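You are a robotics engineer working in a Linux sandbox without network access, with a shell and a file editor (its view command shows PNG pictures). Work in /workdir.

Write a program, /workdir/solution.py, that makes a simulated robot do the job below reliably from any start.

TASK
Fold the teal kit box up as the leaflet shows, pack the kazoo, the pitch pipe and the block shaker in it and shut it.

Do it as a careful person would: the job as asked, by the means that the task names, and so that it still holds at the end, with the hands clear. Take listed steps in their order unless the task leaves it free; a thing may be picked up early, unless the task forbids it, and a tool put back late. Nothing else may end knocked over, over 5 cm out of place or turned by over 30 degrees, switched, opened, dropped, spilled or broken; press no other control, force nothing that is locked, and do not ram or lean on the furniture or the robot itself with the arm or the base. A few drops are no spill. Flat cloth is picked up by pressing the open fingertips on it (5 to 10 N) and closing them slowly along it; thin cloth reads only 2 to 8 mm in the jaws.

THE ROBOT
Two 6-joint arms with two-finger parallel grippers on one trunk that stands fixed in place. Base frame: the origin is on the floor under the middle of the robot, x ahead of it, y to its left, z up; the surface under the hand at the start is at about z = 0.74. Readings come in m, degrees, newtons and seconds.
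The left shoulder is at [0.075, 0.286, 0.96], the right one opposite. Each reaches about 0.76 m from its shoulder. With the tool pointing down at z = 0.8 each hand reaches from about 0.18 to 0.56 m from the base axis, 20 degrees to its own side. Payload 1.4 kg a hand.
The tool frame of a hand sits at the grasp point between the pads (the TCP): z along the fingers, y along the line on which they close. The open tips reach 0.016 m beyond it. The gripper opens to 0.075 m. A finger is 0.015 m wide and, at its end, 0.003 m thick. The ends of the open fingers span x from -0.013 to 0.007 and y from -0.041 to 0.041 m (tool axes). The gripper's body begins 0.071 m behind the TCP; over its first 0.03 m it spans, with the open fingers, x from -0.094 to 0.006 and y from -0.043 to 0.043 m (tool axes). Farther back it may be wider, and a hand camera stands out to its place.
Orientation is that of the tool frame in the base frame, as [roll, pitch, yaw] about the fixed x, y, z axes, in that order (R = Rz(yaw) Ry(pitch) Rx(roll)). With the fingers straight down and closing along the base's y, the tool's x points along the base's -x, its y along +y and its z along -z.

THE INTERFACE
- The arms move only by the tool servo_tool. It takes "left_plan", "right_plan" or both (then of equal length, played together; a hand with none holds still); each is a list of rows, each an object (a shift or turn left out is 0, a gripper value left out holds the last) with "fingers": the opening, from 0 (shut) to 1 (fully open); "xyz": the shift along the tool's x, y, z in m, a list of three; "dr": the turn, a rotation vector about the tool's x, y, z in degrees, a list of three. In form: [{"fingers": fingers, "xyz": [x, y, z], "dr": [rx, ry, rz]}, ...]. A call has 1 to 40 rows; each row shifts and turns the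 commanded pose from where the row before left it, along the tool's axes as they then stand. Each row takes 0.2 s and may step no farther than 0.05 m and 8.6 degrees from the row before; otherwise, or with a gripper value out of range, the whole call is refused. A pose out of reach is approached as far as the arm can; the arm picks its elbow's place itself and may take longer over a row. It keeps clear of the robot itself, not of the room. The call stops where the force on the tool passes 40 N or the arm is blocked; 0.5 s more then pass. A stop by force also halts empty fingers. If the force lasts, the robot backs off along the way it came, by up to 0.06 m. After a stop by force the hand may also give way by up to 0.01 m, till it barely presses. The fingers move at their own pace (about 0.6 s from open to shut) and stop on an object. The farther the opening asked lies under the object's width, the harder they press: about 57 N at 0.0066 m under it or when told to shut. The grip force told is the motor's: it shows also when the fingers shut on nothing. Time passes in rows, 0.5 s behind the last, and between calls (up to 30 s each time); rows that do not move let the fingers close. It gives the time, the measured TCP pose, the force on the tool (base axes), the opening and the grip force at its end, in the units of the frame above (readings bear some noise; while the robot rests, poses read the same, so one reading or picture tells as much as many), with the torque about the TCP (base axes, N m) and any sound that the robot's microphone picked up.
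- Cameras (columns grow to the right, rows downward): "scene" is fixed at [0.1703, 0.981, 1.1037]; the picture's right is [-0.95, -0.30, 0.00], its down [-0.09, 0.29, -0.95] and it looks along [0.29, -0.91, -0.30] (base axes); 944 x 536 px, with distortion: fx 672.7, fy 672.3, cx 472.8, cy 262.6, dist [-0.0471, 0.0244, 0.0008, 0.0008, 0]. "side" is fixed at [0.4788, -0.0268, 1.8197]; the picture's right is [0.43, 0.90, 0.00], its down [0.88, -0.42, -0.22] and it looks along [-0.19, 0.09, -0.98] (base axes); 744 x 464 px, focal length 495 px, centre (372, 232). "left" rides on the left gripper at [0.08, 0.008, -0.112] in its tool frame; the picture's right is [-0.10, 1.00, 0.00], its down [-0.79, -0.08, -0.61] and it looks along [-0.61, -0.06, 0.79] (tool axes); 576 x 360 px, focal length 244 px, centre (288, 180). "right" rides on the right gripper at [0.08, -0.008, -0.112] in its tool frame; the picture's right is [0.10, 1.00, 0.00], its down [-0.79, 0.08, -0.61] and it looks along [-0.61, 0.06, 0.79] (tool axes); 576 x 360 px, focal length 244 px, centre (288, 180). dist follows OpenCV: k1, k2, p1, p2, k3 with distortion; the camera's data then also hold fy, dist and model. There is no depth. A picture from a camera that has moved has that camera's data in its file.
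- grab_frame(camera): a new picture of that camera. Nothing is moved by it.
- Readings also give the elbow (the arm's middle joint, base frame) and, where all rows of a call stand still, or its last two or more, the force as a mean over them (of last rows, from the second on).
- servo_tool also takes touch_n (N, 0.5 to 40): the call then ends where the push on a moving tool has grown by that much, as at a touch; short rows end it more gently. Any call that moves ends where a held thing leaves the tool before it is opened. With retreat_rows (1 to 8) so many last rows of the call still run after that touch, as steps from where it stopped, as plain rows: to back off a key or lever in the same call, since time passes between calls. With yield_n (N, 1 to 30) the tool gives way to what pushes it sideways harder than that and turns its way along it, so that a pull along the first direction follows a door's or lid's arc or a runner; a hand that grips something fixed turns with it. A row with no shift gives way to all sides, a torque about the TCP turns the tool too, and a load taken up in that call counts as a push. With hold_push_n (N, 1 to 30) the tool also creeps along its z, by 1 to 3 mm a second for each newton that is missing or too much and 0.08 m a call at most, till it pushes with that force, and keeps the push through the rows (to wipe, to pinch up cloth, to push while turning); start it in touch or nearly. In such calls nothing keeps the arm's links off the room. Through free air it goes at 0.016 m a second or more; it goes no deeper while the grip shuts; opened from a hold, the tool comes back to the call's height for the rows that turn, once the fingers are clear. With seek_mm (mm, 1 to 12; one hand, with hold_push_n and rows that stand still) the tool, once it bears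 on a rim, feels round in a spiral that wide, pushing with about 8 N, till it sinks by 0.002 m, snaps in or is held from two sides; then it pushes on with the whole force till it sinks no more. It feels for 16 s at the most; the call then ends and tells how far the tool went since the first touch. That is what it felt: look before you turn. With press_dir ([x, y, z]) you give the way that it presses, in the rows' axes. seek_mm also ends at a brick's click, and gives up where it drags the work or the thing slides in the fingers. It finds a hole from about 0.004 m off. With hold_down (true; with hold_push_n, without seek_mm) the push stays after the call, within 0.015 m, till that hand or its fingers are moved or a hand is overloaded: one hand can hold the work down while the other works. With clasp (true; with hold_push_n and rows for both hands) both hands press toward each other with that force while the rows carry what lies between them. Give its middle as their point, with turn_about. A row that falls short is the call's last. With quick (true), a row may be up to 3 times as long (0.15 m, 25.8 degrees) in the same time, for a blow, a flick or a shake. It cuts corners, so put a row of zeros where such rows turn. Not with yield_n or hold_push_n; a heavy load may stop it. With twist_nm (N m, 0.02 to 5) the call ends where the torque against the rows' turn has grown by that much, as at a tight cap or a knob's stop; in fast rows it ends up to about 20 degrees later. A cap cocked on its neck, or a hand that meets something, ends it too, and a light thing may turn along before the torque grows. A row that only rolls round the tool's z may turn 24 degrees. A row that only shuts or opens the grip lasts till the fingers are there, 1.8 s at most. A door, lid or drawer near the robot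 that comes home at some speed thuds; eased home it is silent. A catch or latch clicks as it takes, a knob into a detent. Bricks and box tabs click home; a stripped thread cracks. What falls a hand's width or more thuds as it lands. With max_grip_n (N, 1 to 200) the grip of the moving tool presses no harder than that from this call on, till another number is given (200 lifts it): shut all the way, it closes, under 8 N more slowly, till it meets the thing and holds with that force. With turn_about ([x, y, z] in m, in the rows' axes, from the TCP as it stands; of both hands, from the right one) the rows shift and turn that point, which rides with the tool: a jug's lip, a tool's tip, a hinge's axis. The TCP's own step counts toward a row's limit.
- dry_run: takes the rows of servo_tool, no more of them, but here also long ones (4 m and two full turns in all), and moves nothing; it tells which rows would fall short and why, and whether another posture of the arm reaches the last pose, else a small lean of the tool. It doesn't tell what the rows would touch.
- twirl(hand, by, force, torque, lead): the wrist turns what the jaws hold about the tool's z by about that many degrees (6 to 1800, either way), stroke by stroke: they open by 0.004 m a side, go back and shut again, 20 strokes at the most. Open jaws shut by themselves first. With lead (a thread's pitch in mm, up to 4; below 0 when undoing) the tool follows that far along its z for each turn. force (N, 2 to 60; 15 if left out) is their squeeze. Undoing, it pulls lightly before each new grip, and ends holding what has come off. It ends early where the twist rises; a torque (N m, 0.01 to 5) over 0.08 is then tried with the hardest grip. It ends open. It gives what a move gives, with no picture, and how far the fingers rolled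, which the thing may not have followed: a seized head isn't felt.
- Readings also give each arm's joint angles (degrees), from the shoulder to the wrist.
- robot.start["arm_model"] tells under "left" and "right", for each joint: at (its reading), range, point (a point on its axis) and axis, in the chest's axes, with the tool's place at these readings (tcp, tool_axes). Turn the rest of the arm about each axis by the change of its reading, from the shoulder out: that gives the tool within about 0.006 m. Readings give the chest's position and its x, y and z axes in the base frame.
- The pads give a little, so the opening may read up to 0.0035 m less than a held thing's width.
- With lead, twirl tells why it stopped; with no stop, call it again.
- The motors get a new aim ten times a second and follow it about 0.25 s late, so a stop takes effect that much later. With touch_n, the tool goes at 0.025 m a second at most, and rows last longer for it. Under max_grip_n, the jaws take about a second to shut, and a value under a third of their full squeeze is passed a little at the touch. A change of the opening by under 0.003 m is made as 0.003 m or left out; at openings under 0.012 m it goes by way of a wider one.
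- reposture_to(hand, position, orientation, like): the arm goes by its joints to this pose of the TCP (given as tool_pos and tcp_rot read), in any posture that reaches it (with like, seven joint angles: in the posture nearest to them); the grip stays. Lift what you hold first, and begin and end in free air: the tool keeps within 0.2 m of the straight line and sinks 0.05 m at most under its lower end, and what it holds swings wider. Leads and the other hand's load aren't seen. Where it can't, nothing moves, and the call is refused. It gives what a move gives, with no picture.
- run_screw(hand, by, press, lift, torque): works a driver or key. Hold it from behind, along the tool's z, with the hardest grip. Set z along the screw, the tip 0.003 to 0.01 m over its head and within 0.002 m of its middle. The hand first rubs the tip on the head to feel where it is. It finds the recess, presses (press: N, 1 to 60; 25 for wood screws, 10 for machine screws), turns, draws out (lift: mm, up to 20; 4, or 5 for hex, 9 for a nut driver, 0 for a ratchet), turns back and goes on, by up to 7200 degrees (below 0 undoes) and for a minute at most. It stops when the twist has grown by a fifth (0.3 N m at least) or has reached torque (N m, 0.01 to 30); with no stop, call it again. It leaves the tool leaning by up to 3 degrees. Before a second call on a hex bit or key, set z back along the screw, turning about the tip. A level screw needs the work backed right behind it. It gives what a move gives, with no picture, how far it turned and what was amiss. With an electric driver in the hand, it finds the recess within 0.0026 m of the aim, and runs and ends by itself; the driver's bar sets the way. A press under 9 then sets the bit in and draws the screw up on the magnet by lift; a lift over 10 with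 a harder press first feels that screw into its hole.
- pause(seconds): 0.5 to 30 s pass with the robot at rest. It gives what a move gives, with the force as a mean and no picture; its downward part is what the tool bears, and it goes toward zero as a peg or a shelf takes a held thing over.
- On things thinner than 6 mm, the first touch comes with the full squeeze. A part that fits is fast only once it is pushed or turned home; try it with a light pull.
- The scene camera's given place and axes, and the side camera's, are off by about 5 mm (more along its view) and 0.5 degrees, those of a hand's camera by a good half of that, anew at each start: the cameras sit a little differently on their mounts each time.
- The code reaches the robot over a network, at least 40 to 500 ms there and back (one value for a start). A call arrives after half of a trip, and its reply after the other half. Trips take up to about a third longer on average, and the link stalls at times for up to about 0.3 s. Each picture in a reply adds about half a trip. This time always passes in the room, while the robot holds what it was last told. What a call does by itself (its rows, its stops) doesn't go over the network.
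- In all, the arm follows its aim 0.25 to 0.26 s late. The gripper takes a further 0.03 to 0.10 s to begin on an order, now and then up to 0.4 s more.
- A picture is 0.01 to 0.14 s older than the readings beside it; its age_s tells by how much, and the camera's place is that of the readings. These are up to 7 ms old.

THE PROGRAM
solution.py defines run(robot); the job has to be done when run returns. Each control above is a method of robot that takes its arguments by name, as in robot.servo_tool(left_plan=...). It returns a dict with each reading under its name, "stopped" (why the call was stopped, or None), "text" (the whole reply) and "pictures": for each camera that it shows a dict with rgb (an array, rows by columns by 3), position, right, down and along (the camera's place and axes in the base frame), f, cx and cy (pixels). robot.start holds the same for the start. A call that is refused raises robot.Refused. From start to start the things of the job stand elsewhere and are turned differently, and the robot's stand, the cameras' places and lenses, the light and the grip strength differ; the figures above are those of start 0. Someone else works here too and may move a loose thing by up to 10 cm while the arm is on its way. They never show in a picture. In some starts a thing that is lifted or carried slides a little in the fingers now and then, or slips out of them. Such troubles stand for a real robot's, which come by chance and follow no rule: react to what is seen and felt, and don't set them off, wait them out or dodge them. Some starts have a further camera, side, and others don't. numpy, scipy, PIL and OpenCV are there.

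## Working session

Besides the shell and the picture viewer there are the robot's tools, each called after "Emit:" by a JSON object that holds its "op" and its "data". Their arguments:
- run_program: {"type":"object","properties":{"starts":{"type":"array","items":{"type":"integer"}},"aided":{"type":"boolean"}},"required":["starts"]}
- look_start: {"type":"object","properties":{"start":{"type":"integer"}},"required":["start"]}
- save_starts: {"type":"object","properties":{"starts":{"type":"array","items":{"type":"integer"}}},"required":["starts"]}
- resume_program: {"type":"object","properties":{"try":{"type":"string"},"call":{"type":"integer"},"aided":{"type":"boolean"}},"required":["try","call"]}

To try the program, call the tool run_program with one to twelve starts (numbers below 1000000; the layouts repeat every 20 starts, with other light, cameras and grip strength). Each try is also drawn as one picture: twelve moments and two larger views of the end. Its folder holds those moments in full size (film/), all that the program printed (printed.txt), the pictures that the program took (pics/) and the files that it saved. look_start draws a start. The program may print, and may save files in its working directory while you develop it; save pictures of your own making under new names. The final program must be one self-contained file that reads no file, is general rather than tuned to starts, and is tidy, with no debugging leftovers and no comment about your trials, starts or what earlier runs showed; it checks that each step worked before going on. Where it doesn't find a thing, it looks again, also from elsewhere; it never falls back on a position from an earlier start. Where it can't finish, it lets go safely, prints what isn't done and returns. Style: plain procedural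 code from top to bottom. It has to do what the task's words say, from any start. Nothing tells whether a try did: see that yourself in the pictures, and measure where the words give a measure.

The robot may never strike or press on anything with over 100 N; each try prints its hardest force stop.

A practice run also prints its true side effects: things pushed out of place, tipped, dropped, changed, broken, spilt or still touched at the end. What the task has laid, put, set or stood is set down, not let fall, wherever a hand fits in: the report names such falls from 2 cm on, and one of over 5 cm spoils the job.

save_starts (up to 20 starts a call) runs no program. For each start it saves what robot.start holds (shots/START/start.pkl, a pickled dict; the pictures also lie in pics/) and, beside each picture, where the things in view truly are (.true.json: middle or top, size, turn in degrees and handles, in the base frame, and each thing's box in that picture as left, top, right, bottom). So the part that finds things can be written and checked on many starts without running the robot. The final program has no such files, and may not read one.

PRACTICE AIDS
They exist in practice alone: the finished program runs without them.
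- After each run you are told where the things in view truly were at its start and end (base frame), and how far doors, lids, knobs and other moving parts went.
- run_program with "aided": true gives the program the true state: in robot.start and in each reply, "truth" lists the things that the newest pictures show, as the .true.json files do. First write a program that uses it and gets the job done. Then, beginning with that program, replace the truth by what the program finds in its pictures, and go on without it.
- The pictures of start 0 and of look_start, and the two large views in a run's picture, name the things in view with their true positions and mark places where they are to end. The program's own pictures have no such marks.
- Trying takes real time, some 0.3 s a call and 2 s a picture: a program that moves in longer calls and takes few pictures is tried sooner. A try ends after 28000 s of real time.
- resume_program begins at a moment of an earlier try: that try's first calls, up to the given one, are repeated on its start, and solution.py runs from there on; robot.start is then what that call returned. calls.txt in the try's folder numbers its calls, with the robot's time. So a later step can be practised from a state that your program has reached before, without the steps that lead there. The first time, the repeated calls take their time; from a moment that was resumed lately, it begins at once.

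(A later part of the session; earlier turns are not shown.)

```bash
cd /workdir && cat src/d_fold.py
```

```text
# ---------------------------------------------------------------- folding

ROLL = 34            # degrees by which the hand rolls about its inner fingertip in a pinch
# Flaps that the left hand raises from the table: the crease that it works at, the middle of the free edge, the hand's
# yaw, how far inside the crease it pins the card (mm), the angle to bend to, and the angle at which the flap must stay.
FLAPS = {'far side': ('far side', (126.6, 0), -90, 30, 133, 72),
         'near side': ('near side', (-126.6, 0), -90, 30, 133, 72),
         'inner wall': ('wall top', (-15, -180.8), 0, 30, 135, 68),
         'far wing': ('far wing', (113.5, 226), -90, 34, 158, 86),
         'near wing': ('near wing', (-113.5, 226), -90, 34, 158, 86),
         'lid flap': ('lid flap', (0, 331.2), 0, 30, 115, 52)}
# Ears: the hand that sweeps them round, and its yaw.
EARS = {'near front ear': ('right', -45), 'far front ear': ('right', -60),
        'near back ear': ('left', 50), 'far back ear': ('left', 65)}


def slide_once(goal, spots):
    """Press a fingertip of each hand on its spot of the card, and slide the box towards goal (x, y, yaw)."""
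    first = S['est'][BOX].copy()

    def tip(hand, share, height=0):
        origin, axes = box_frame(np.r_[np.zeros(24), first + share * (goal - first)])
        return origin + axes @ [*spots[hand], 1 + height] * MM

    leans = {hand: leant(hand, [tip(hand, share, height) for share in (0, 1) for height in (0, 75)], R)
             for hand, R in (('left', aim(0, (-12, 0))), ('right', aim(20, (25, 0))))}
    for hand in HANDS:
        travel(hand, (tip(hand, 0, 75), leans[hand], 0, NO_PUSH))
    move(step=20, **{hand: [(tip(hand, 0, 12), leans[hand], 0, NO_PUSH)] for hand in HANDS})
    move(step=3, **{hand: [(tip(hand, 0), leans[hand], 0, -push * UP) for push in (0, 6)] for hand in HANDS})
    landed = {hand: (tip_pose(hand)[0] - tip(hand, 0)) * [1, 1, 0] for hand in HANDS}
    move(step=5, rest=2, **{hand: [(tip(hand, share) + landed[hand], leans[hand], 0,
                                    2.5 * unit(tip(hand, 1) - tip(hand, 0)) - 6 * UP)
                                   for share in np.linspace(0, 1, 5)] for hand in HANDS})
    ends = {hand: np.r_[tip_pose(hand)[0][:2], tip(hand, 1)[2]] for hand in HANDS}
    move(step=12, **{hand: [(ends[hand] + height * MM * UP, leans[hand], 0, -push * UP)
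                            for height, push in ((0, 6), (0, 0), (75, 0))] for hand in HANDS})
    S['est'][BOX] = first + 0.85 * (goal - first)
    box_may_have_moved(5 + 0.1 * np.linalg.norm((goal - first)[:2]), 3)


def slide_box(goal, spots):
    """Slide the box over the table till it stands near goal (x, y, yaw)."""
    for _ in range(5):
        look_over_box()
        if (abs(goal - S['est'][BOX]) < [8, 14, 2.5]).all():
            return
        slide_once(np.array(goal, float), spots)
        park('right')
    raise Failed('the box does not slide to where it can be folded')


def pinch(name):
    """One stroke of the left hand that pins a panel with one fingertip and bends its flap up with the other.

    The outer pad takes the flap's edge and the hand rolls about the inner fingertip. Each stroke leaves the flap
    steeper; once its edge slides up the pad, closing the fingers lays it over. The card sets while it is held.
    """
    crease, middle, yaw, inside, top, _ = FLAPS[name]
    axis = np.array([*PANELS[crease][2], 0.0])
    inward = np.cross(axis, UP)
    depth = (np.array([*PANELS[crease][1], 0]) - [*middle, 0]) @ inward
    hinge = np.array([*middle, 2.0]) + depth * inward
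    edge = on_panel(name, (*middle, 0))
    outside, high = max(0, (hinge - edge) @ inward), edge[2]
    inside = min(inside if high > 6 else 26, 67 - outside)
    wide = min(75, inside + outside + 9 + high / 5)
    cos = np.cos(np.radians(ROLL))
    R = aim(yaw) @ tipped('left', [at(hinge + (inside - wide / 2) * inward + z * UP, aim(yaw)) for z in (0, 70)])

    def pose(roll, gap, order, push=20, z=0, side=0):
        Q = turn(axis * roll)
        pin = hinge + (inside + S['landing'].get(name, 0)) * inward + (z + 7 * abs(R[2, 0])) * UP
        return at(pin - Q @ inward * gap / 2, Q @ R, order, side * inward - push * UP)

    def pinned():
        closing = box_frame()[1].T @ tip_pose('left')[1][:, 1]
        return (tip_in_box('left') - hinge) @ inward + abs(closing @ inward) * gap_of('left') / 2

    def gap_at(degrees):
        if degrees < 90 + ROLL:
            return (pinned() - 2.5) * cos + depth * np.cos(np.radians(degrees - ROLL))
        slope = np.radians(176 - degrees)
        return ((pinned() - 2.5) * np.sin(slope) - CARD / 2 * np.cos(slope)) / np.sin(slope + np.radians(ROLL))

    move(step=15, grip=200, left=[pose(-2, wide, wide, 0, high + 20), pose(-2, wide, wide, 0, 6)])
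    for again in (True, False):
        settle('left')
        move(step=3, left=[pose(-2, wide, wide, 0, -1.5), pose(-2, wide, wide, 4, -1), pose(-2, wide, wide, 15)])
        miss = inside - pinned()
        if not again or abs(miss) < 3:
            break
        move(step=3, left=[pose(-2, wide, wide, 0), pose(-2, wide, wide, 0, 6)])
        S['landing'][name] = np.clip(S['landing'].get(name, 0) + 0.8 * miss, -7, 7)
        move(step=3, left=[pose(-2, wide, wide, 0, 6)])
    steep = inside * cos + 0.5 * depth
    move(step=2.5, grip=15 if high < 6 else 8, rest=4, left=[pose(-2, max(steep, inside + outside), steep, 16)])
    rolls = np.r_[np.arange(-1.2, 4, 0.8), np.arange(4, ROLL + 0.1, 1.5)] if high < 12 else np.arange(1, ROLL + 0.1, 3)
    gaps = inside * np.cos(np.radians(rolls)) + np.sqrt(np.maximum(0, depth ** 2 - (high + inside * np.sin(np.radians(rolls))) ** 2))
    move(grip=8, rest=3, left=[pose(roll, max(steep, gap), steep, side=2) for roll, gap in zip(rolls, gaps)])
    if gap_of('left') < steep + 2 and high > 10:
        upright = gap_at(min(top, 115))
        move(step=1, rest=4, left=[pose(ROLL, upright, upright, side=2)])
        if gap_of('left') < upright + 3 and top > 115 and pinned() > inside - 7:
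            move(step=2, left=[pose(ROLL, gap_at(top), None, side=2)])
            send({'left': [{'fingers': gap_at(top) / 75}] + [{}] * 6}, 13)
        wait(6)
    if gap_of('left') > steep - 2 and high < 6 and gap_of('left') < steep + 2:
        wait(1)
    else:
        wait(7)
    move(step=8, grip=200, left=[pose(ROLL, gap, gap, 12) for gap in np.linspace(gap_of('left'), wide, 6)[1:]]
         + [pose(ROLL, wide, wide, 0), pose(ROLL, wide, wide, 0, 15), pose(0, wide, wide, 0, 70)])


def raise_flap(name):
    """Pinch a flap till it stays upright by itself."""
    crease, (x, y), yaw, _, _, enough = FLAPS[name]
    view = (0.6 * x, y) if yaw else (x, y - 55 * np.sign(y))
    for _ in range(9):
        look('left', at((*view, 80), aim(yaw)), crease)
        if angle(crease) >= enough:
            return
        pinch(name)
    raise Failed(f'the {name} does not stay up')


def sweep_ear(name, past):
    """Sweep an ear round with the shut fingers, well past its place, and keep it there till it sets."""
    hand, yaw = EARS[name]
    across, along = np.sign(np.mean(PANELS[name][3], 0))
    radius = np.ptp(np.array(PANELS[name][3])[:, 1]) - 19

    def spot(degrees, clear=0, above=0):
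        point = (across * (81.5 + 18), PANELS[name][1][1] + along * radius, -8 - clear)
        return at(on_panel(name, point, {**S['angles'], name: degrees}) + above * UP, aim(yaw))[0]

    start = min(angle(name), 75)
    R = leant(hand, [spot(start, 22, 50), spot(90), spot(140)], at((0, 0, 0), aim(yaw))[1])
    travel(hand, (spot(start, 22, 50), R, 0, NO_PUSH))
    move(step=10, **{hand: [(spot(start, 22), R, 0, NO_PUSH)]})
    move(step=6, **{hand: [(spot(degrees), R, 0, NO_PUSH) for degrees in np.linspace(start, past, 15)]})
    wait(12)
    move(step=10, **{hand: [(p, R, 0, NO_PUSH) for p in [*map(spot, (140, 125, 110, 95, 80)), spot(72, 5)]]})
    lift(hand)


def fold_ears(names, enough):
    """Sweep these ears till each stays in by itself; the other hand has to hold the box."""
    hand = EARS[names[0]][0]
    side = 1 if hand == 'left' else -1
    for past in (156, 162, 168, None):
        look(hand, at((0, side * 110, 110), leant_away(hand)), *names)
        short = [name for name in names if angle(name) < enough]
        if not short or past is None:
            break
        for name in short:
            sweep_ear(name, past)
            S['angles'][name] = 80
    if min(angle(name) for name in names) < enough - 12:
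        raise Failed('an ear does not stay in')


def leant_away(hand):
    """An orientation for looking at the box that keeps clear of the other hand."""
    return aim(0, (-10 if hand == 'left' else 15, 0))


def pull_front_wall():
    """Take the inner wall by its faces, pull the front wall upright by it, and keep it so till the crease sets."""
    def pose(wall, bent, gap=0, depth=30, push=(0, 0)):
        folded = {'front wall': wall, 'wall top': 0.85 * bent, 'inner wall': 0.15 * bent}
        return at(on_panel('inner wall', (-15, -180.8 + depth, 0), folded), aim(0, (90 - wall - bent, 0)), gap, (0, *push))

    wall, bent = angle('front wall'), angle('wall top', 'inner wall')
    travel('right', pose(wall, bent, 45, -25))
    move(step=10, right=[pose(wall, bent, 45)])
    settle('right')
    if not 0.7 < close_on('right', 30) < 8:
        raise Failed('the fingers missed the inner wall')
    move(step=5, right=[pose(wall + (90 - wall) * s, bent * (1 - s), push=(5 * s, 3 - 2 * s)) for s in np.linspace(0.125, 1, 8)])
    wait(8)
    move(step=8, right=[pose(70, 20), pose(52, 38), pose(52, 38, 45), pose(52, 38, 45), pose(52, 38, 45, -20)])


def roll_inner_wall():
    """Push the inner wall over with one finger, bring the other up behind the front wall, and squeeze."""
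    def pose(y, z, lean, gap, push=(0, 0), order=None):
        R = aim(0, (lean, 0))
        return at(np.array([-15, y, z]) - R[:, 1] * gap / 2, R, gap if order is None else order, (0, *push))

    move(step=12, grip=200, right=[pose(-145, 112, 15, 45), pose(-140, 66, 15, 45)])
    move(step=5, angle=3, right=[pose(-115, 68, 15, 50, (1, 0)), pose(-90, 74, 15, 50, (2, 0)), pose(-68, 70, 12, 50, (2, -1)),
                                 pose(-57, 57, 6, 50, (2, -3)), pose(-53, 42, 0, 50, (1, -5))])
    for y, z, lean, gap, down in ((-53, 28, 0, 46, 6), (-64, 22, 0, 23, 6), (-64, 20, 0, 34, 6), (-68, 18, 0, 19, 5),
                                  (-68, 17, 0, 29, 4), (-69, 18, -3, 19, 1)):
        move(step=4, angle=3, rest=1, right=[pose(y, z, lean, gap, (0, -down))])
    move(step=4, angle=2, grip=30, rest=3, right=[pose(-72, 19, -3, 17, order=8), pose(-76, 19, -3, 12, order=6)])
    wait(5)
    move(rest=2, right=[pose(-78, 18, 0, 10, order=60)])
    lift('right', 100)


def raise_sides():
    """Slide the blank to where both hands work well, and bend its sides up."""
    spots = {'left': (40, 60), 'right': (-20, -110)}
    if angle('far side') < FLAPS['far side'][5]:
        slide_box((min(WORK_X, S['room'] - 152), FRONT_Y, 0), spots)
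        raise_flap('far side')
    if S['est'][BOX][0] < WORK_X - 45:
        slide_box((min(WORK_X, S['room'] - 125), FRONT_Y, 0), {**spots, 'left': (0, 110)})
    raise_flap('near side')


def fold_front_ears():
    look_over_box()
    hold_down('left', (0, 120, 2), aim(-10, (-15, 0)))
    fold_ears(['near front ear', 'far front ear'], 74)
    park('left')


def fold_back_ears():
    look('right', at((0, -110, 110), leant_away('right')))
    hold_down('right', (0, -120, 2), aim(0, (20, 0)))
    fold_ears(['near back ear', 'far back ear'], 66)
    park('right')


def fold_front_wall():
    """Stand the front wall up, roll the inner wall over the ears, and press till both tabs click into their slots."""
    look('left', at((-15, -125, 80), aim(0)), 'front wall', 'wall top')
    if angle('front wall') < 35:
        raise_flap('inner wall')
    hold_down('left', (-10, 25, 2), aim(0, (-35, 0)))
    look('right', at((-15, -160, 100), leant_away('right')), 'wall top')
    if angle('front wall') < 35:
        pull_front_wall()
    roll_inner_wall()
    park('left')
    for x in (-5, -45, 45):
        hold_down('right', (x, -81, 46), aim(80), 15)
        wait(0.5)
        lift('right', 90)
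        if S['clicks'] >= 2:
            S['angles'].update({'front wall': 89.5, 'wall top': 81.5, 'inner wall': 97.5, 'near side': 89, 'far side': 89,
                                'near front ear': 90, 'far front ear': 90})
            park('right')
            return
    raise Failed("the inner wall's tabs do not click into their slots")


def raise_wings_and_flap():
    """Slide the box to where its lid is in good reach, and bend the lid's wings and flap up."""
    spots = {'left': (0, 180), 'right': (0, -20)}
    if angle('far wing') < FLAPS['far wing'][5]:
        slide_box((min(WORK_X + 10, S['room'] - 140), LID_Y, 0), spots)
        raise_flap('far wing')
    if S['est'][BOX][0] < WORK_X - 10:
        slide_box((min(WORK_X + 10, S['room'] - 100), LID_Y, 0), spots)
    raise_flap('near wing')
    raise_flap('lid flap')


def hold_front_wall():
    hold_down('right', (0, -81, 47), aim(0, (40, 0)))


def square_back_ears():
    """With the sides locked upright, bend the back ears in till they let the back wall come up."""
    names = ['near back ear', 'far back ear']
    look('left', at((0, 110, 110), leant_away('left')), *names)
    if min(angle(name) for name in names) < 86:
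        hold_front_wall()
        fold_ears(names, 86)


def raise_back_wall():
    """Take the lid by its flap and swing it upright, drawn straight with the back wall so that only their crease bends."""
    def pose(wall, gap=0, depth=9, pull=0, flap=None):
        flap = bent - wall / 2 if flap is None else flap
        way = np.array([0, np.cos(np.radians(wall)), np.sin(np.radians(wall))])
        return at(on_panel('lid flap', (0, 295.2 + depth, 0), {'back wall': wall, 'lid flap': flap}) + pull * way,
                  turn([wall + flap - 90, 0, 0]) @ aim(0, (0, -min(35, 15 + wall / 3))), gap, pull * way)

    for _ in range(3):
        look('left', at((0, 250, 150), aim(0)), 'back wall', 'lid flap')
        start, bent = max(0, angle('back wall')), max(angle('lid flap'), 60)
        if start > 28:
            lift('right', 90)
            return
        lift('right', 75)
        hold_down('right', (0, -20, 3), aim(0, (30, 0)), 14)
        travel('left', pose(start, 50, 60))
        move(step=10, left=[pose(start, 50)])
        settle('left')
        if close_on('left', 25) < 0.7:
            raise Failed("the fingers missed the lid's flap")
        move(step=6, angle=3, left=[pose(wall, pull=min(1.5, wall / 10)) for wall in np.linspace(start + 5, 90, 10)])
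        wait(12)
        move(step=8, left=[pose(wall, pull=1) for wall in (80, 70, 60, 50)] + [pose(45, flap=50)]
             + [pose(45, 45, flap=50)] * 3 + [pose(45, 45, 60, flap=50)])
        S['angles']['back wall'] = 40
    raise Failed('the back wall does not stay up')
```

```bash
cd /workdir && cat src/c_find.py src/e_pack.py src/f_main.py
```

```text
# ---------------------------------------------------------------- finding things

# Length and width of each instrument, and the height at which its colour shows, in mm.
ITEMS = {'pitch pipe': (52, 52, 17), 'kazoo': (108, 22, 9), 'block shaker': (70, 34, 15)}


def from_above(picture, layer, centre, half, step, height):
    """A picture's layer redrawn on a level plane (mm), rows along x and columns along y; 0 where it isn't seen."""
    ticks = np.arange(-half, half + 1, step)
    x, y = np.meshgrid(centre[0] + ticks, centre[1] + ticks, indexing='ij')
    points = np.stack([x, y, np.full(x.shape, height)], -1) * MM + TABLE_Z * UP
    p, R = camera_pose(picture)
    pixels = project(picture, p, R, points).astype(np.float32)
    return cv2.remap(layer * picture['usable'], pixels, None, cv2.INTER_LINEAR) * ((points - p) @ R[:, 2] > 0.03)


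def match_shape(pictures, layers, outlines, yaws, centre, half, step, height):
    """Score (1 at best), x, y and yaw at which a flat shape covers the layers' evidence and its surroundings don't."""
    total = sum(from_above(picture, layer, centre, half, step, height) for picture, layer in zip(pictures, layers))
    seen = sum(from_above(picture, 1, centre, half, step, height) for picture in pictures)
    evidence = (total / np.maximum(seen, 1)).astype(np.float32)
    size = max(np.linalg.norm(outline, axis=1).max() for outline in outlines)
    band = int(np.ceil((8 + size / 20) / step))
    radius = int(size / step) + band + 2
    best = (-1, 0, 0, 0)
    for yaw in yaws:
        shape = np.zeros((2 * radius + 1, 2 * radius + 1), np.float32)
        for outline in outlines:
            corners = (outline @ turn([0, 0, yaw])[:2, :2].T)[:, ::-1] / step + radius
            cv2.fillPoly(shape, [np.round(corners * 16).astype(np.int32)], 1, shift=4)
        ring = cv2.dilate(shape, cv2.getStructuringElement(cv2.MORPH_ELLIPSE, (2 * band + 1, 2 * band + 1))) - shape
        scores = cv2.filter2D(evidence, -1, (shape / shape.sum() - ring / ring.sum()) / 2, borderType=cv2.BORDER_CONSTANT)
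        row, column = np.unravel_index(scores.argmax(), scores.shape)
        best = max(best, (scores.max(), centre[0] - half + row * step, centre[1] - half + column * step, yaw))
    return best


def find_box(pictures):
    """Search the whole table for the box's outline; put the estimate there, and tell if it was found."""
    outlines = [on_panel(name, np.c_[panel[3], np.zeros(len(panel[3]))])[:, :2] for name, panel in PANELS.items()]
    score, *place = match_shape(pictures, [picture['teal'] for picture in pictures], outlines,
                                range(-60, 61, 3), (400, 100), 600, 5, CARD)
    if score > 0.3:
        S['est'][BOX] = place
        box_may_have_moved(15, 4)
    return score > 0.3


def look(hand, waypoint, *creases):
    """Look at the box from a waypoint, or failing that from higher up; measure its place and these creases."""
    for shift in ((0, 0, 0), (-10, 25, 50), (-20, -25, 100)):
        p = waypoint[0] + np.array(shift) * MM
        travel(hand, (p, leant(hand, [p], waypoint[1]), 75, NO_PUSH))
        picture = grab(hand)
        if S['mounted'].count(hand) < 2 and learn_mount(picture):
            S['mounted'].append(hand)
        box_may_have_moved(3, 1)
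        known = S['est'].copy(), S['cov'].copy()
        if fit_box(picture, creases) or (find_box([picture]) and fit_box(picture, creases)):
            return picture
        S['est'], S['cov'] = known
    raise Failed('the box does not look as it should')


def look_over_box():
    look('left', at((-10, 70, 140), aim(0)))


def hues(picture):
    """Logarithms of red over green and of green over blue, and the latter's value for the table's wood."""
    logs = np.log(cv2.GaussianBlur(picture['rgb'].astype(np.float32), (0, 0), 0.8) + 8)
    red, yellow = logs[..., 0] - logs[..., 1], logs[..., 1] - logs[..., 2]
    wood = (red > 0.03) & (red < 0.45) & (yellow > 0.18) & (yellow < 0.7)
    return red, yellow, np.median(yellow[wood]) if wood.any() else 0.35


def item_evidence(picture, name):
    """From -1 to 1, how far each pixel has the colour of this instrument."""
    red, yellow, wood = hues(picture)
    margins = {'kazoo': np.minimum((yellow - 0.9) / 0.2, np.minimum(0.6 - red, red + 0.2) / 0.1),
               'block shaker': np.min([red - 0.6 * wood - 0.13, red - 0.75 * yellow - 0.04, yellow - 0.03, 1.3 - red], 0) / 0.06,
               'pitch pipe': np.minimum((0.6 * wood - yellow) / 0.06, (0.25 - abs(red)) / 0.08)}
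    return np.clip(margins[name], -1, 1)


def spot_item(name, pictures, centre, half, step):
    """x, y (mm) and yaw of an instrument within half of centre, or None."""
    length, width, height = ITEMS[name]
    if name == 'pitch pipe':
        yaws, outline = [0], [(np.cos(a), np.sin(a)) for a in np.linspace(0, 2 * np.pi, 24)]
    else:
        yaws, outline = np.arange(0, 180, 3 * step), [(1, 1), (-1, 1), (-1, -1), (1, -1)]
    score, *place = match_shape(pictures, [item_evidence(picture, name) for picture in pictures],
                                [np.array(outline) * [length / 2, width / 2]], yaws, centre, half, step, height)
    return np.array(place, float) if score > 0.5 else None


def look_down_on(hand, xy, yaw, height):
    """A picture that has a place of the table (mm) in the clear, above the fingers."""
    p = np.array([*xy, height]) * MM + TABLE_Z * UP
    p[0] = np.clip(p[0], 0.27, 0.5)
    travel(hand, (p, leant(hand, [p], aim(yaw)), 75, NO_PUSH))
    return grab(hand)


def survey(names):
    """Look over the table on the right from one side after another, till these instruments are found; tell the pictures."""
    pictures, around = [], (S['est'][BOX][0] + 20, min(S['est'][BOX][1] - 330, -170))
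    for shift, yaw in (((-60, 0), 0), ((0, -30), 75), ((70, 0), 10), ((0, 40), -55), ((-70, 130), 45), ((-70, -130), -20)):
        pictures.append(look_down_on('right', np.add(around, shift), yaw, 200))
        if len(pictures) > 1:
            S['items'].update({name: spot_item(name, pictures, (450, -100), 420, 3) for name in names})
            if all(S['items'][name] is not None for name in names):
                break
    return pictures


def bare_table(pictures, centre, half, step):
    """A map round a place (mm) of where any of the pictures shows the table's wood."""
    bare = 0
    for picture in pictures:
        red, yellow, wood = hues(picture)
        wooden = (yellow > 0.5 * wood) & (yellow < 0.85) & (red > 0) & (red < 0.75 * yellow + 0.04)
        bare = np.maximum(bare, from_above(picture, wooden.astype(np.float32), centre, half, step, 0))
    return bare


def bare_spots(pictures):
    """Places (mm) in easy reach of the right hand with room for an instrument, the handiest first."""
    centre, half, step = np.array([400, -260]), 150, 5
    share = cv2.blur(bare_table(pictures, centre, half, step), (25, 19))
    spots = [centre + (row * step - half, column * step - half)
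             for row in range(14, 47, 2) for column in range(14, 45, 2) if share[row, column] > 0.93]
    return sorted(spots, key=lambda spot: np.linalg.norm(spot - centre))


def free_table_beyond(pictures):
    """How far from the robot (x, mm) the table is bare behind the blank, where the leaflet stands."""
    origin, axes = box_frame()
    blank = (origin / MM + RIM @ axes.T)[:, 0].max()
    free = bare_table(pictures, (blank, origin[1] / MM), 120, 2)[65:].mean(1) > 0.7
    return blank + 10 + 2 * np.argmin(np.r_[free, False])


# ---------------------------------------------------------------- packing and shutting

SEATS = {'pitch pipe': (24, -25), 'kazoo': (-38, 7), 'block shaker': (24, 42)}   # in the box, lengthwise along its y
CARRY = 62           # mm by which a carried instrument is lifted
SLANT = turn([0, -20, 0])   # of the carrying hand, which keeps its broad fingers clear of the box's back


def grip_on(name, place, height=0):
    """Place and orientation of the right hand's fingertips round an instrument, and the hand's yaw."""
    p = np.array([*place[:2], height + 3]) * MM + TABLE_Z * UP
    radial = np.degrees(np.arctan2(*outward('right', p)[1::-1]))
    off = 0 if name == 'pitch pipe' else (place[2] - radial + 90) % 180 - 90
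    leans = sorted(product((0, 8, -8, 16, -16), range(-30, 41, 5)), key=lambda lean: 3 * abs(lean[0]) + abs(lean[1]))
    for (side, back), yaw in product(leans, (radial + off, radial + off - 180 * np.sign(off))):
        R = aim(yaw) @ SLANT @ turn([0, back, 0]) @ turn([side, 0, 0])
        if reaches('right', p, R) and reaches('right', p + CARRY * MM * UP, R):
            return p + abs(R[2, 1]) * (ITEMS[name][1] / 2 + 10) * MM * UP, R, yaw
    raise Failed(f'the {name} is out of reach')


def awkward(name):
    """Whether an instrument lies too far or too near to be taken with about the slant that suits the box."""
    _, R, yaw = grip_on(name, S['items'][name])
    side, back, _ = turn_of((aim(yaw) @ SLANT).T @ R)
    return abs(side) > 4 or not -12 < back < 7


def floor_under(place):
    """Height (mm) of what an instrument at this place lies on: the box's floor, or the table."""
    origin, axes = box_frame()
    return CARD if (abs((place[:2] - origin[:2] / MM) @ axes[:2, :2]) < 83).all() else 0


def hover_over(name):
    """Bring the right hand over an instrument, and measure from there where it lies now."""
    for twist in (0, 0, 35, 0, -35, 0):
        if S['items'].get(name) is None:
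            survey([name])
        place = S['items'][name]
        if place is None:
            break
        p, R, _ = grip_on(name, place)
        R = turn([0, 0, twist]) @ R
        above = p - 0.08 * R[:, 2]
        travel('right', (above, leant('right', [above], R), 75, NO_PUSH))
        S['items'][name] = seen = spot_item(name, [grab('right')], place[:2], 150, 1.5)
        if seen is not None and np.linalg.norm((seen - place)[:2]) < 15 and abs((seen[2] - place[2] + 90) % 180 - 90) < 12:
            return
    raise Failed(f'the {name} is not to be found')


def take(name):
    """Pick up the instrument under the right hand; tell the fingertips' height (mm) over its base, orientation and yaw."""
    width, floor = ITEMS[name][1], floor_under(S['items'][name])
    p, R, yaw = grip_on(name, S['items'][name], floor)
    wide = min(75, width + 24)
    move(step=15, grip=200, right=[(p - back * MM * R[:, 2], R, wide, NO_PUSH) for back in (45, 32)])
    settle('right')
    move(step=6, right=[(p, R, wide, NO_PUSH)])
    if abs(close_on('right', 18) - width) > 7:
        raise Failed(f'the fingers missed the {name}')
    S['taken from'] = p, R
    move(step=10, right=[(p + CARRY * MM * UP, R, None, NO_PUSH)])
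    return (p[2] - TABLE_Z) / MM - floor, R, yaw


def set_down(p, R):
    """Carry what the right hand holds to a place, lower it till it stands, and let go."""
    held = gap_of('right')
    over = np.r_[p[:2], S['hand']['right']['goal'][0][2]]
    move(step=18, right=[(over, R, None, NO_PUSH)])
    settle('right', within=1.5)
    if gap_of('right') < held - 8:
        raise Failed('an instrument slipped from the fingers')
    move(step=8, right=[(p + 0.008 * UP, R, None, NO_PUSH)])
    move(step=3, rest=2, right=[(p - 0.0005 * UP, R, None, NO_PUSH)])
    S['taken from'] = None
    move(step=12, grip=200, right=[(p, R, held + 12, NO_PUSH)] * 3 + [(p - 0.04 * R[:, 2], R, None, NO_PUSH)])
    lift('right', 90)


def set_aside(name):
    """Move an instrument to a bare spot of the table that is in easy reach and out of the blank's way."""
    others = [place[:2] for other, place in S['items'].items() if other != name and place is not None]
    spots = [spot for spot in S['bare spots'] if all(np.linalg.norm(spot - other) > 95 for other in others)]
    if not spots:
        raise Failed(f'there is no room to set the {name} aside')
    hover_over(name)
    height, R, yaw = take(name)
    p = np.r_[spots[0], height] * MM + TABLE_Z * UP
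    turns = sorted(range(-90, 91, 15), key=lambda degrees: abs(yaw + degrees - 10))
    for degrees in turns:
        if all(reaches('right', p + z * UP, turn([0, 0, degrees]) @ R) for z in (0, CARRY * MM)):
            set_down(p, turn([0, 0, degrees]) @ R)
            S['items'][name] = np.r_[spots[0], yaw + degrees]
            return
    raise Failed(f'the {name} cannot be set aside')


def in_the_way(name):
    """Whether the blank would come near an instrument as it slides to where it is folded."""
    length, width, _ = ITEMS[name]
    place, first = S['items'][name], S['est'][BOX]
    ends = place[:2] + np.outer([-1, 0, 1], turn([0, 0, place[2]])[:2, 0]) * (length - width) / 2
    for share in np.linspace(0.2, 1, 9):
        x, y, yaw = first + share * (np.array([min(WORK_X, S['room'] - 152), FRONT_Y, 0]) - first)
        rim = RIM[:, :2] @ turn([0, 0, yaw])[:2, :2].T + (x, y)
        if np.linalg.norm(rim[:, None] - ends, axis=2).min() < width / 2 + 32 * share:
            return True
    return False


def make_room():
    """Set aside the instruments that lie in the way of the folding."""
    for name in sorted(ITEMS, key=lambda name: S['items'][name][0] if S['items'].get(name) is not None else 0):
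        if S['items'].get(name) is not None and in_the_way(name):
            set_aside(name)
    park('right')


def look_into_box():
    """Measure the box's place from the right hand, and tell which instruments lie on its floor."""
    picture = look('right', at((0, 10, 110), aim(90) @ SLANT))
    origin, axes = box_frame()
    packed = []
    for name in ITEMS:
        place = spot_item(name, [picture], origin[:2] / MM, 130, 1.5)
        if place is not None:
            S['items'][name] = place
            length, width, _ = ITEMS[name]
            ends = place[:2] + np.outer([-1, 1], turn([0, 0, place[2]])[:2, 0]) * (length - width) / 2
            if (abs((ends - origin[:2] / MM) @ axes[:2, :2] - [0, 4]) < np.array([79, 81]) - width / 2).all():
                packed.append(name)
    return packed


def pack():
    """Set the instruments down in the box, one after the other, till all three are seen in it."""
    park('left')
    for _ in range(7):
        packed = look_into_box()
        missing = [name for name in SEATS if name not in packed]
        if not missing:
            return
        name = missing[0]
        hover_over(name)
        if awkward(name):
            set_aside(name)
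            hover_over(name)
        height, R, yaw = take(name)
        R = turn([0, 0, 90 - yaw]) @ R
        move(step=18, right=[at((*SEATS[name], CARRY + height), R)])
        box_may_have_moved(3, 1)
        fit_box(grab('right'))
        p, R, *_ = at((*SEATS[name], CARD + height), R)
        set_down(p, R)
        S['items'][name] = np.r_[p[:2] / MM, S['est'][BOX][2] + 90]
    raise Failed(f"not in the box: {', '.join(missing)}")


def behind_lid(wall, lid, up, lean, clear=0):
    """The left hand's shut fingers against the lid's outside, so far up from its crease."""
    return at(on_panel('lid', (0, 131.6 + up, -3.5 - clear), {'back wall': wall, 'lid': lid}), aim(0, (lean, 0)), 0)


def astride_hinge(lid, gap=64, lean=None, push=0):
    """The left hand with one finger on the lid and the other behind the upright back wall."""
    front = on_panel('lid', (0, 186.6 + (lid - 60) / 5, 0), {'back wall': 90, 'lid': lid})
    R = aim(0, (-np.degrees(np.arcsin((front[2] - 39) / (gap + 1.5))) if lean is None else lean, 0))
    return at(front + R[:, 1] * (gap / 2 + 1.5), R, gap, (0, -push, 0))


def astride_flap(lid, back, lean, gap, up=0, push=(0, 0)):
    """The right hand with one finger on the lid, so far back from the flap's crease, and the other before the flap."""
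    R = aim(0, (lean, 0))
    top = on_panel('lid', (0, 295.2 - back, -1.5 - up), {'back wall': 90, 'lid': lid})
    return at(top - R[:, 1] * gap / 2, R, gap, (0, *push))


def bring_lid_over():
    """Sweep the back wall upright and the lid two thirds down from behind, and keep them so with the left hand."""
    wall, lid = angle('back wall'), angle('lid')
    hold_front_wall()
    travel('left', at((0, 320, 190), aim(0, (-25, 0)), 0))
    sweep = [(55, 5, 115, -48), (62, 10, 105, -45), (62, 12, 55, -45), (75, 22, 55, -40), (91, 35, 55, -35),
             (91, 50, 55, -30), (91, 62, 55, -26)] if lid < 20 else [(91, max(lid, 50), 55, -30), (91, 62, 55, -26)]
    up = 120 if lid < 20 else 55
    move(step=15, left=[behind_lid(wall, lid, up, -45, 70), behind_lid(wall, lid, up, -50, 15)])
    move(step=6, left=[behind_lid(wall, lid, up, -50)] + [behind_lid(max(wall, b), *rest) for b, *rest in sweep])
    move(step=2.5, left=[astride_hinge(60, gap, -26) for gap in np.linspace(4, 64, 16)])
    move(step=3, angle=2, left=[astride_hinge(60)])
    move(step=8, right=[at(xyz, aim(0, (40, 0)), 0) for xyz in ((0, -81, 48), (0, -95, 58), (0, -135, 90))])
    move(step=2, left=[astride_hinge(66)])
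    S['angles'].update({'back wall': 90, 'lid': 61})


def tuck_flap_in():
    """Bend the flap square with the right hand, lead it down behind the inner wall, and press the lid home."""
    strokes = [(62, 14, 45, 45), (66, 16, 50, 36), (70, 19, 52, 28), (74, 20, 52, 26), (78, 20, 50, 26), (82, 20, 48, 26),
               (83, 20, 35, 26), (84, 20, 20, 26), (85, 20, 10, 26)]
    follow = [astride_hinge(lid + 2, push=1) for lid, *_ in strokes]
    release = astride_hinge(88, 72)
    move(step=10, right=[at((0, -135, 130), aim(0, (40, 0)), 50)])
    box_may_have_moved(4, 1)
    fit_box(grab('right'), ['lid', 'lid flap'])
    move(step=10, right=[astride_flap(61, 12, 40, 50, 20)])
    settle('right')
    for stroke, left in zip(strokes, follow):
        move(step=2, angle=3, rest=1, right=[astride_flap(*stroke, push=(1.5 if stroke[0] < 83 else 0, -1))], left=[left])
    move(step=2, rest=1, right=[astride_flap(85, 20, 10, gap) for gap in (20, 14, 8, 2)])
    move(step=2, rest=1, right=[astride_flap(88.5, 20, 10, 2, push=(0, -3))])
    wait(12)
    move(step=5, left=[release])
    lift('left', 130)
    move(step=3, right=[astride_flap(88.5, 20, 10, 2, 20)])
    lift('right', 120)
    S['angles'].update({'back wall': 88, 'lid': 92, 'lid flap': 87})


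def shut():
    """Shut the lid, and see that it stays shut."""
    for _ in range(3):
        park('left')
        look('right', at((0, -20, 170), aim(30, (20, 0))), 'back wall', 'lid')
        if angle('back wall') > 80 and angle('back wall', 'lid') > 176:
            park('right')
            return
        bring_lid_over()
        tuck_flap_in()
        wait(5)
    raise Failed('the lid does not stay shut')


# ---------------------------------------------------------------- the job

# Views from which each hand learns its arm's offsets: shift from the box's middle (mm), and orientation.
VIEWS = {'left': [((-20, 60, 170), aim(0)), ((0, 100, 110), aim(-70)), ((0, 20, 100), aim(55))],
         'right': [((-10, -70, 170), aim(30)), ((0, -90, 100), aim(90, (15, 0))), ((-20, -100, 100), aim(0, (10, 10)))]}


def get_bearings():
    """Find the blank, learn from it where the hands truly are, and find the instruments and the free table."""
    pictures = [prepared(picture, name if name in HANDS else None) for name, picture in S['reply']['pictures'].items()]
    park('right')
    for xy in ((330, 250), (330, 20), (450, 150), None):
        if find_box(pictures):
            break
        if xy is None:
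            raise Failed('the box is not to be seen')
        pictures.append(look_down_on('left', xy, 0, 230))
    middle = np.array([np.clip(S['est'][BOX][0], 320, 420), S['est'][BOX][1], 0])
    for hand, views in VIEWS.items():
        pictures = [look(hand, ((middle + shift) * MM + TABLE_Z * UP, R)) for shift, R in views]
        if hand == 'left':
            S['room'] = free_table_beyond(pictures)
            park('left')
    S['bare spots'] = bare_spots(survey(list(ITEMS)))


def let_go():
    """Put back what the right hand carries, open both hands and take them out of the way."""
    for hand in HANDS:
        try:
            if hand == 'right' and S['taken from'] and gap_of(hand) > 10:
                set_down(*S['taken from'])
            lift(hand, 120, min(75, gap_of(hand) + 20) if gap_of(hand) > 0.5 else None)
            park(hand)
        except Failed as why:
            print(f'The {hand} hand is not clear: {why}.')
    S['taken from'] = None
    box_may_have_moved(8, 3)


STEPS = [('find the box and the instruments', get_bearings),
         ('make room for the folding', make_room),
         ('fold the sides up', raise_sides),
         ('fold the front ears in', fold_front_ears),
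         ('fold the back ears in', fold_back_ears),
         ('fold the front wall up and lock its inner wall', fold_front_wall),
         ("fold the lid's wings and flap up", raise_wings_and_flap),
         ('square the back ears', square_back_ears),
         ('fold the back wall up', raise_back_wall),
         ('pack the instruments', pack),
         ('shut the lid', shut)]


def run(robot):
    begin(robot)
    for number, (what, step) in enumerate(STEPS):
        for _ in range(3):
            try:
                step()
                break
            except Failed as why:
                print(f'Trying to {what}: {why}.')
                let_go()
        else:
            print('Not done: ' + '; '.join(what for what, _ in STEPS[number:]) + '.')
            return
    print('The box is folded, packed and shut.')
```

```bash
cd /workdir && cat src/z_dev.py build.sh; ls runs | tail -20
```

```text
# ---------------------------------------------------------------- DEV ONLY
import pickle, os, re, builtins, sys, time as _time
from PIL import Image
np.set_printoptions(precision=1, suppress=True, linewidth=200)
TN = {'left side': 'near side', 'right side': 'far side', 'left front ear': 'near front ear', 'right front ear': 'far front ear',
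      'left back ear': 'near back ear', 'right back ear': 'far back ear', 'left lid wing': 'near wing', 'right lid wing': 'far wing'}
SHORT = {'near side': 'nS', 'far side': 'fS', 'near front ear': 'nFE', 'far front ear': 'fFE', 'near back ear': 'nBE', 'far back ear': 'fBE',
         'front wall': 'FW', 'wall top': 'WT', 'inner wall': 'IW', 'back wall': 'BW', 'lid': 'L', 'near wing': 'nW', 'far wing': 'fW', 'lid flap': 'LF'}
D = {'n': 0, 'truth': {}, 'calls': 0, 'fresh': set(), 'last': {}, 't0': _time.time(), 'notes': []}
def log(*a, f='log.txt'):
    with open(f, 'a') as h: builtins.print(*a, file=h)
def print(*a): log('!!', *a)
def true_angles(): return {n: t['now'] for n, t in D['truth'].items() if 'now' in t}
def true_box():
    b = D['truth'].get('teal kit box'); return np.array([b['centre'][0] * 1000, b['centre'][1] * 1000, b['yaw']]) if b else np.full(3, np.nan)
def true_item(n):
    b = D['truth'].get(n); return np.array([b['centre'][0] * 1000, b['centre'][1] * 1000, b['yaw'] % 180, b['centre'][2] * 1000 - 740, b['tilt']]) if b else np.full(5, np.nan)
def angs(a): return ' '.join(f'{SHORT[n]}{v:.0f}' for n, v in a.items() if abs(v) > 0.5)
class Spy:
    def __init__(s, robot): s.r = robot; s.start = robot.start; s.Refused = robot.Refused; s.see(robot.start)
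    def see(s, r):
        D['fresh'] = set()
        for t in r.get('truth') or []:
            n = t['name'].replace('teal kit box ', ''); D['truth'][TN.get(n, n)] = t; D['fresh'].add(TN.get(n, n))
    def __getattr__(s, k):
        def f(**kw):
            r = getattr(s.r, k)(**kw); D['calls'] += 1; s.see(r)
            if k == 'grab_frame': return r
            fr, chain = sys._getframe(1), []
            while fr and fr.f_code.co_name != 'run':
                if fr.f_code.co_name not in ('send', 'play', 'move', 'w', 'wait', '<listcomp>', '_look', '_pinch', 'exp', 'go'): chain.append(f'{fr.f_code.co_name}:{fr.f_lineno}')
                fr = fr.f_back
            keep_, S['reply'] = S['reply'], r
            a = true_angles(); ch = {n: v for n, v in a.items() if abs(v - D['last'].get(n, 0)) > 0.7}; D['last'].update(ch)
            hs = [h for h in HANDS if h + '_plan' in kw]
            log(D['calls'], f"{r['time']:.0f}s", '<'.join(chain[:2]), '|', ' '.join(f'{SHORT[n]}{v:.0f}' for n, v in ch.items()), '| B', true_box(),
                *[f"| {h[0]}{tip_in_box(h)} g{gap_of(h):.1f}/{r[h + '_grasp_force']:.0f} F{(np.array(r[h + '_force']) @ box_frame()[1]).round()}" for h in hs],
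                *[l for l in r['text'].splitlines() if 'heard' in l], r['stopped'] or '', f='trace.txt')
            if D.get('pinch') and k == 'servo_tool':
                crease, middle = FLAPS[D['pinch']][:2]; inward = np.cross([*PANELS[crease][2], 0.0], UP); y = box_frame()[1].T @ tip_pose('left')[1][:, 1]
                i = (tip_in_box('left') - [*PANELS[crease][1], 0]) @ inward + abs(y @ inward) * gap_of('left') / 2
                if r['left_force'][2] > 8: D['notes'].append(f"i{i:.0f} g{gap_of('left'):.0f} F{r['left_force'][2]:.0f} A{sum(a.get(c, 0) for c in {crease, D['pinch']}):.0f}")
            S['reply'] = keep_
            for l in r['text'].splitlines():
                if 'heard' in l: log('   SOUND', l)
            return r
        return f
def say(tag='', hands=()):
    log(f"[{D['calls']} {S['reply']['time']:.0f}s real {_time.time() - D['t0']:.0f}] {tag} |", angs(true_angles()), '| box', true_box(),
        *[f"| {h[0]} {tip_in_box(h)} g{gap_of(h):.1f}" for h in hands])
def overlay(c, p, R, ang, s=1.0):
    im = cv2.resize(c['rgb'], None, fx=s, fy=s, interpolation=cv2.INTER_CUBIC)
    for n, (A, t) in panel_frames(ang).items():
        o = np.array(PANELS[n][3]) @ A[:, :2].T + t + np.sign((p - t) @ A[:, 2]) * CARD / 2 * A[:, 2]
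        cv2.polylines(im, [np.clip(((project(c, p, R, o) + .5) * s - .5) * 8, -1e5, 1e5).astype(np.int32)], True, (255, 0, 0), 1, cv2.LINE_AA, 3)
    return im
def shot(cam, tag=''):
    c = S['robot'].grab_frame(camera=cam)['pictures'][cam]; im = c['rgb']
    if cam not in HANDS:
        o, B = box_frame(); ctr = o + B @ [0, D.get('focus', 0), 0.05]; uv = project(c, c['position'], camera_axes(c), ctr); w = 0.27 * c['f'] / np.linalg.norm(ctr - c['position'])
        im = np.array(Image.fromarray(im).resize((640, 400), Image.BICUBIC) if w > 400 else Image.fromarray(im).crop((int(uv[0] - w), int(uv[1] - w * .625), int(uv[0] + w), int(uv[1] + w * .625))).resize((640, 400), Image.BICUBIC))
    keep(im, tag)
def keep(im, tag):
    os.makedirs('v', exist_ok=True); Image.fromarray(im).save(f"v/{D['calls']:03d}_{tag.replace(' ', '_')}.png")
def state(): return {k: v for k, v in S.items() if k != 'robot'}
def dump(name):
    pickle.dump(({**state(), 'reply': {k: v for k, v in S['reply'].items() if k != 'pictures'}}, D), open(f'st_{name}.pkl', 'wb'))
def restore(robot, path):
    s, d = pickle.load(open(path, 'rb')); S.update(s); D.update(d, t0=_time.time()); S['robot'] = Spy(robot)
def slim(p): return {**{k: v for k, v in p.items() if k not in ('usable', 'level', 'share', 'green', 'teal', 'rgb')}, 'png': cv2.imencode('.png', p['rgb'])[1]}
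def save_case(kind, obj):
    os.makedirs('c', exist_ok=True); D['n'] += 1; pickle.dump(obj, open(f"c/{kind}_{D['calls']:03d}_{D['n']}.pkl", 'wb'))
_fit_box, _spot_item, _pinch, _begin, _free, _let_go = fit_box, spot_item, pinch, begin, free_table_beyond, let_go
def fit_box(picture, creases=()):
    before = pickle.loads(pickle.dumps({k: S[k] for k in ('est', 'cov', 'angles', 'arm')})); S['fit'] = None
    ok = _fit_box(picture, creases); f = S['fit']; a = true_angles()
    save_case('fit', dict(S=before, picture=slim(picture), creases=list(creases), angles=a, box=true_box(), ok=ok))
    log(f"  {D['calls']} fit {picture['hand'][0]} {'ok' if ok else 'BAD'}", *([f'{f[3]}/{f[5]} d{f[6][:3].round()}', ' '.join(f'{SHORT[c]}{f[2][c]:.0f}/{a.get(c, np.nan):.0f}(n{n})' for c, n in zip(creases, f[7]))] if f else []),
        'box', S['est'][BOX].round(), 'err', (S['est'][BOX] - true_box()).round())
    return ok
def spot_item(name, pictures, centre, half, step):
    r = _spot_item(name, pictures, centre, half, step); t = true_item(name)
    save_case('spot', dict(S={k: S[k] for k in ('est', 'cov', 'angles', 'arm')}, pictures=[slim(p) for p in pictures], name=name, args=(centre, half, step), true=t))
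    if r is not None or not np.abs(t[:2] - centre).max() > half: log(f"  {D['calls']} spot {name[:5]} n{len(pictures)}", r, 'true', t)
    return r
def pinch(name):
    D['pinch'] = name; D['notes'] = []
    try: _pinch(name)
    finally: D['pinch'] = None; log('     pinch', SHORT[name], ' | '.join(D['notes']), f"bias {S['landing'].get(name, 0):.0f}")
def begin(robot): _begin(Spy(robot))
def free_table_beyond(pictures):
    r = _free(pictures); l = D['truth'].get('leaflet')
    save_case('free', dict(S={k: S[k] for k in ('est', 'cov', 'angles', 'arm')}, pictures=[slim(p) for p in pictures], leaflet=l))
    log(f'  room {r:.0f}', l and (l['centre'], l['size'], l['yaw'])); return r
def let_go():
    say('FAILED', HANDS); shot('scene', 'failed'); _let_go()
def _wrap(i, step):
    def w():
        step(); say(f'== {i} {step.__name__}'); dump(str(i))
        if i >= 5: shot('scene', step.__name__); dump(str(i)); log(f"   resume {i} at {D['calls']}")
    return w
STEPS = [(what, _wrap(i, step)) for i, (what, step) in enumerate(STEPS)]
_run = run
def go(robot, first=0, last=99, path=None):
    global STEPS, begin
    STEPS = STEPS[first:last + 1]
    if path: begin = lambda robot: restore(robot, path)
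    _run(robot)
def run(robot):
    import traceback
    try: exp(robot)
    except Exception as e:
        log('ERR', repr(e), [f'{f.name}:{f.line[:70]}' for f in traceback.extract_tb(e.__traceback__)[1:]][-4:])
        try: say('end'); shot('scene', 'err')
        except Exception: pass
#!/bin/sh
# usage: build.sh < experiment ; dev build
cd /workdir; cat src/[a-y]_*.py src/z_dev.py - > solution.py; python3 -c "import solution"
044_start13
045_start13
046_start13
047_start13
048_start13
049_start13
050_start13
051_start13
052_start13
053_start3
054_start1
054_start10
054_start16
054_start6
055_start1
055_start10
055_start13
055_start16
055_start5
055_start6
```

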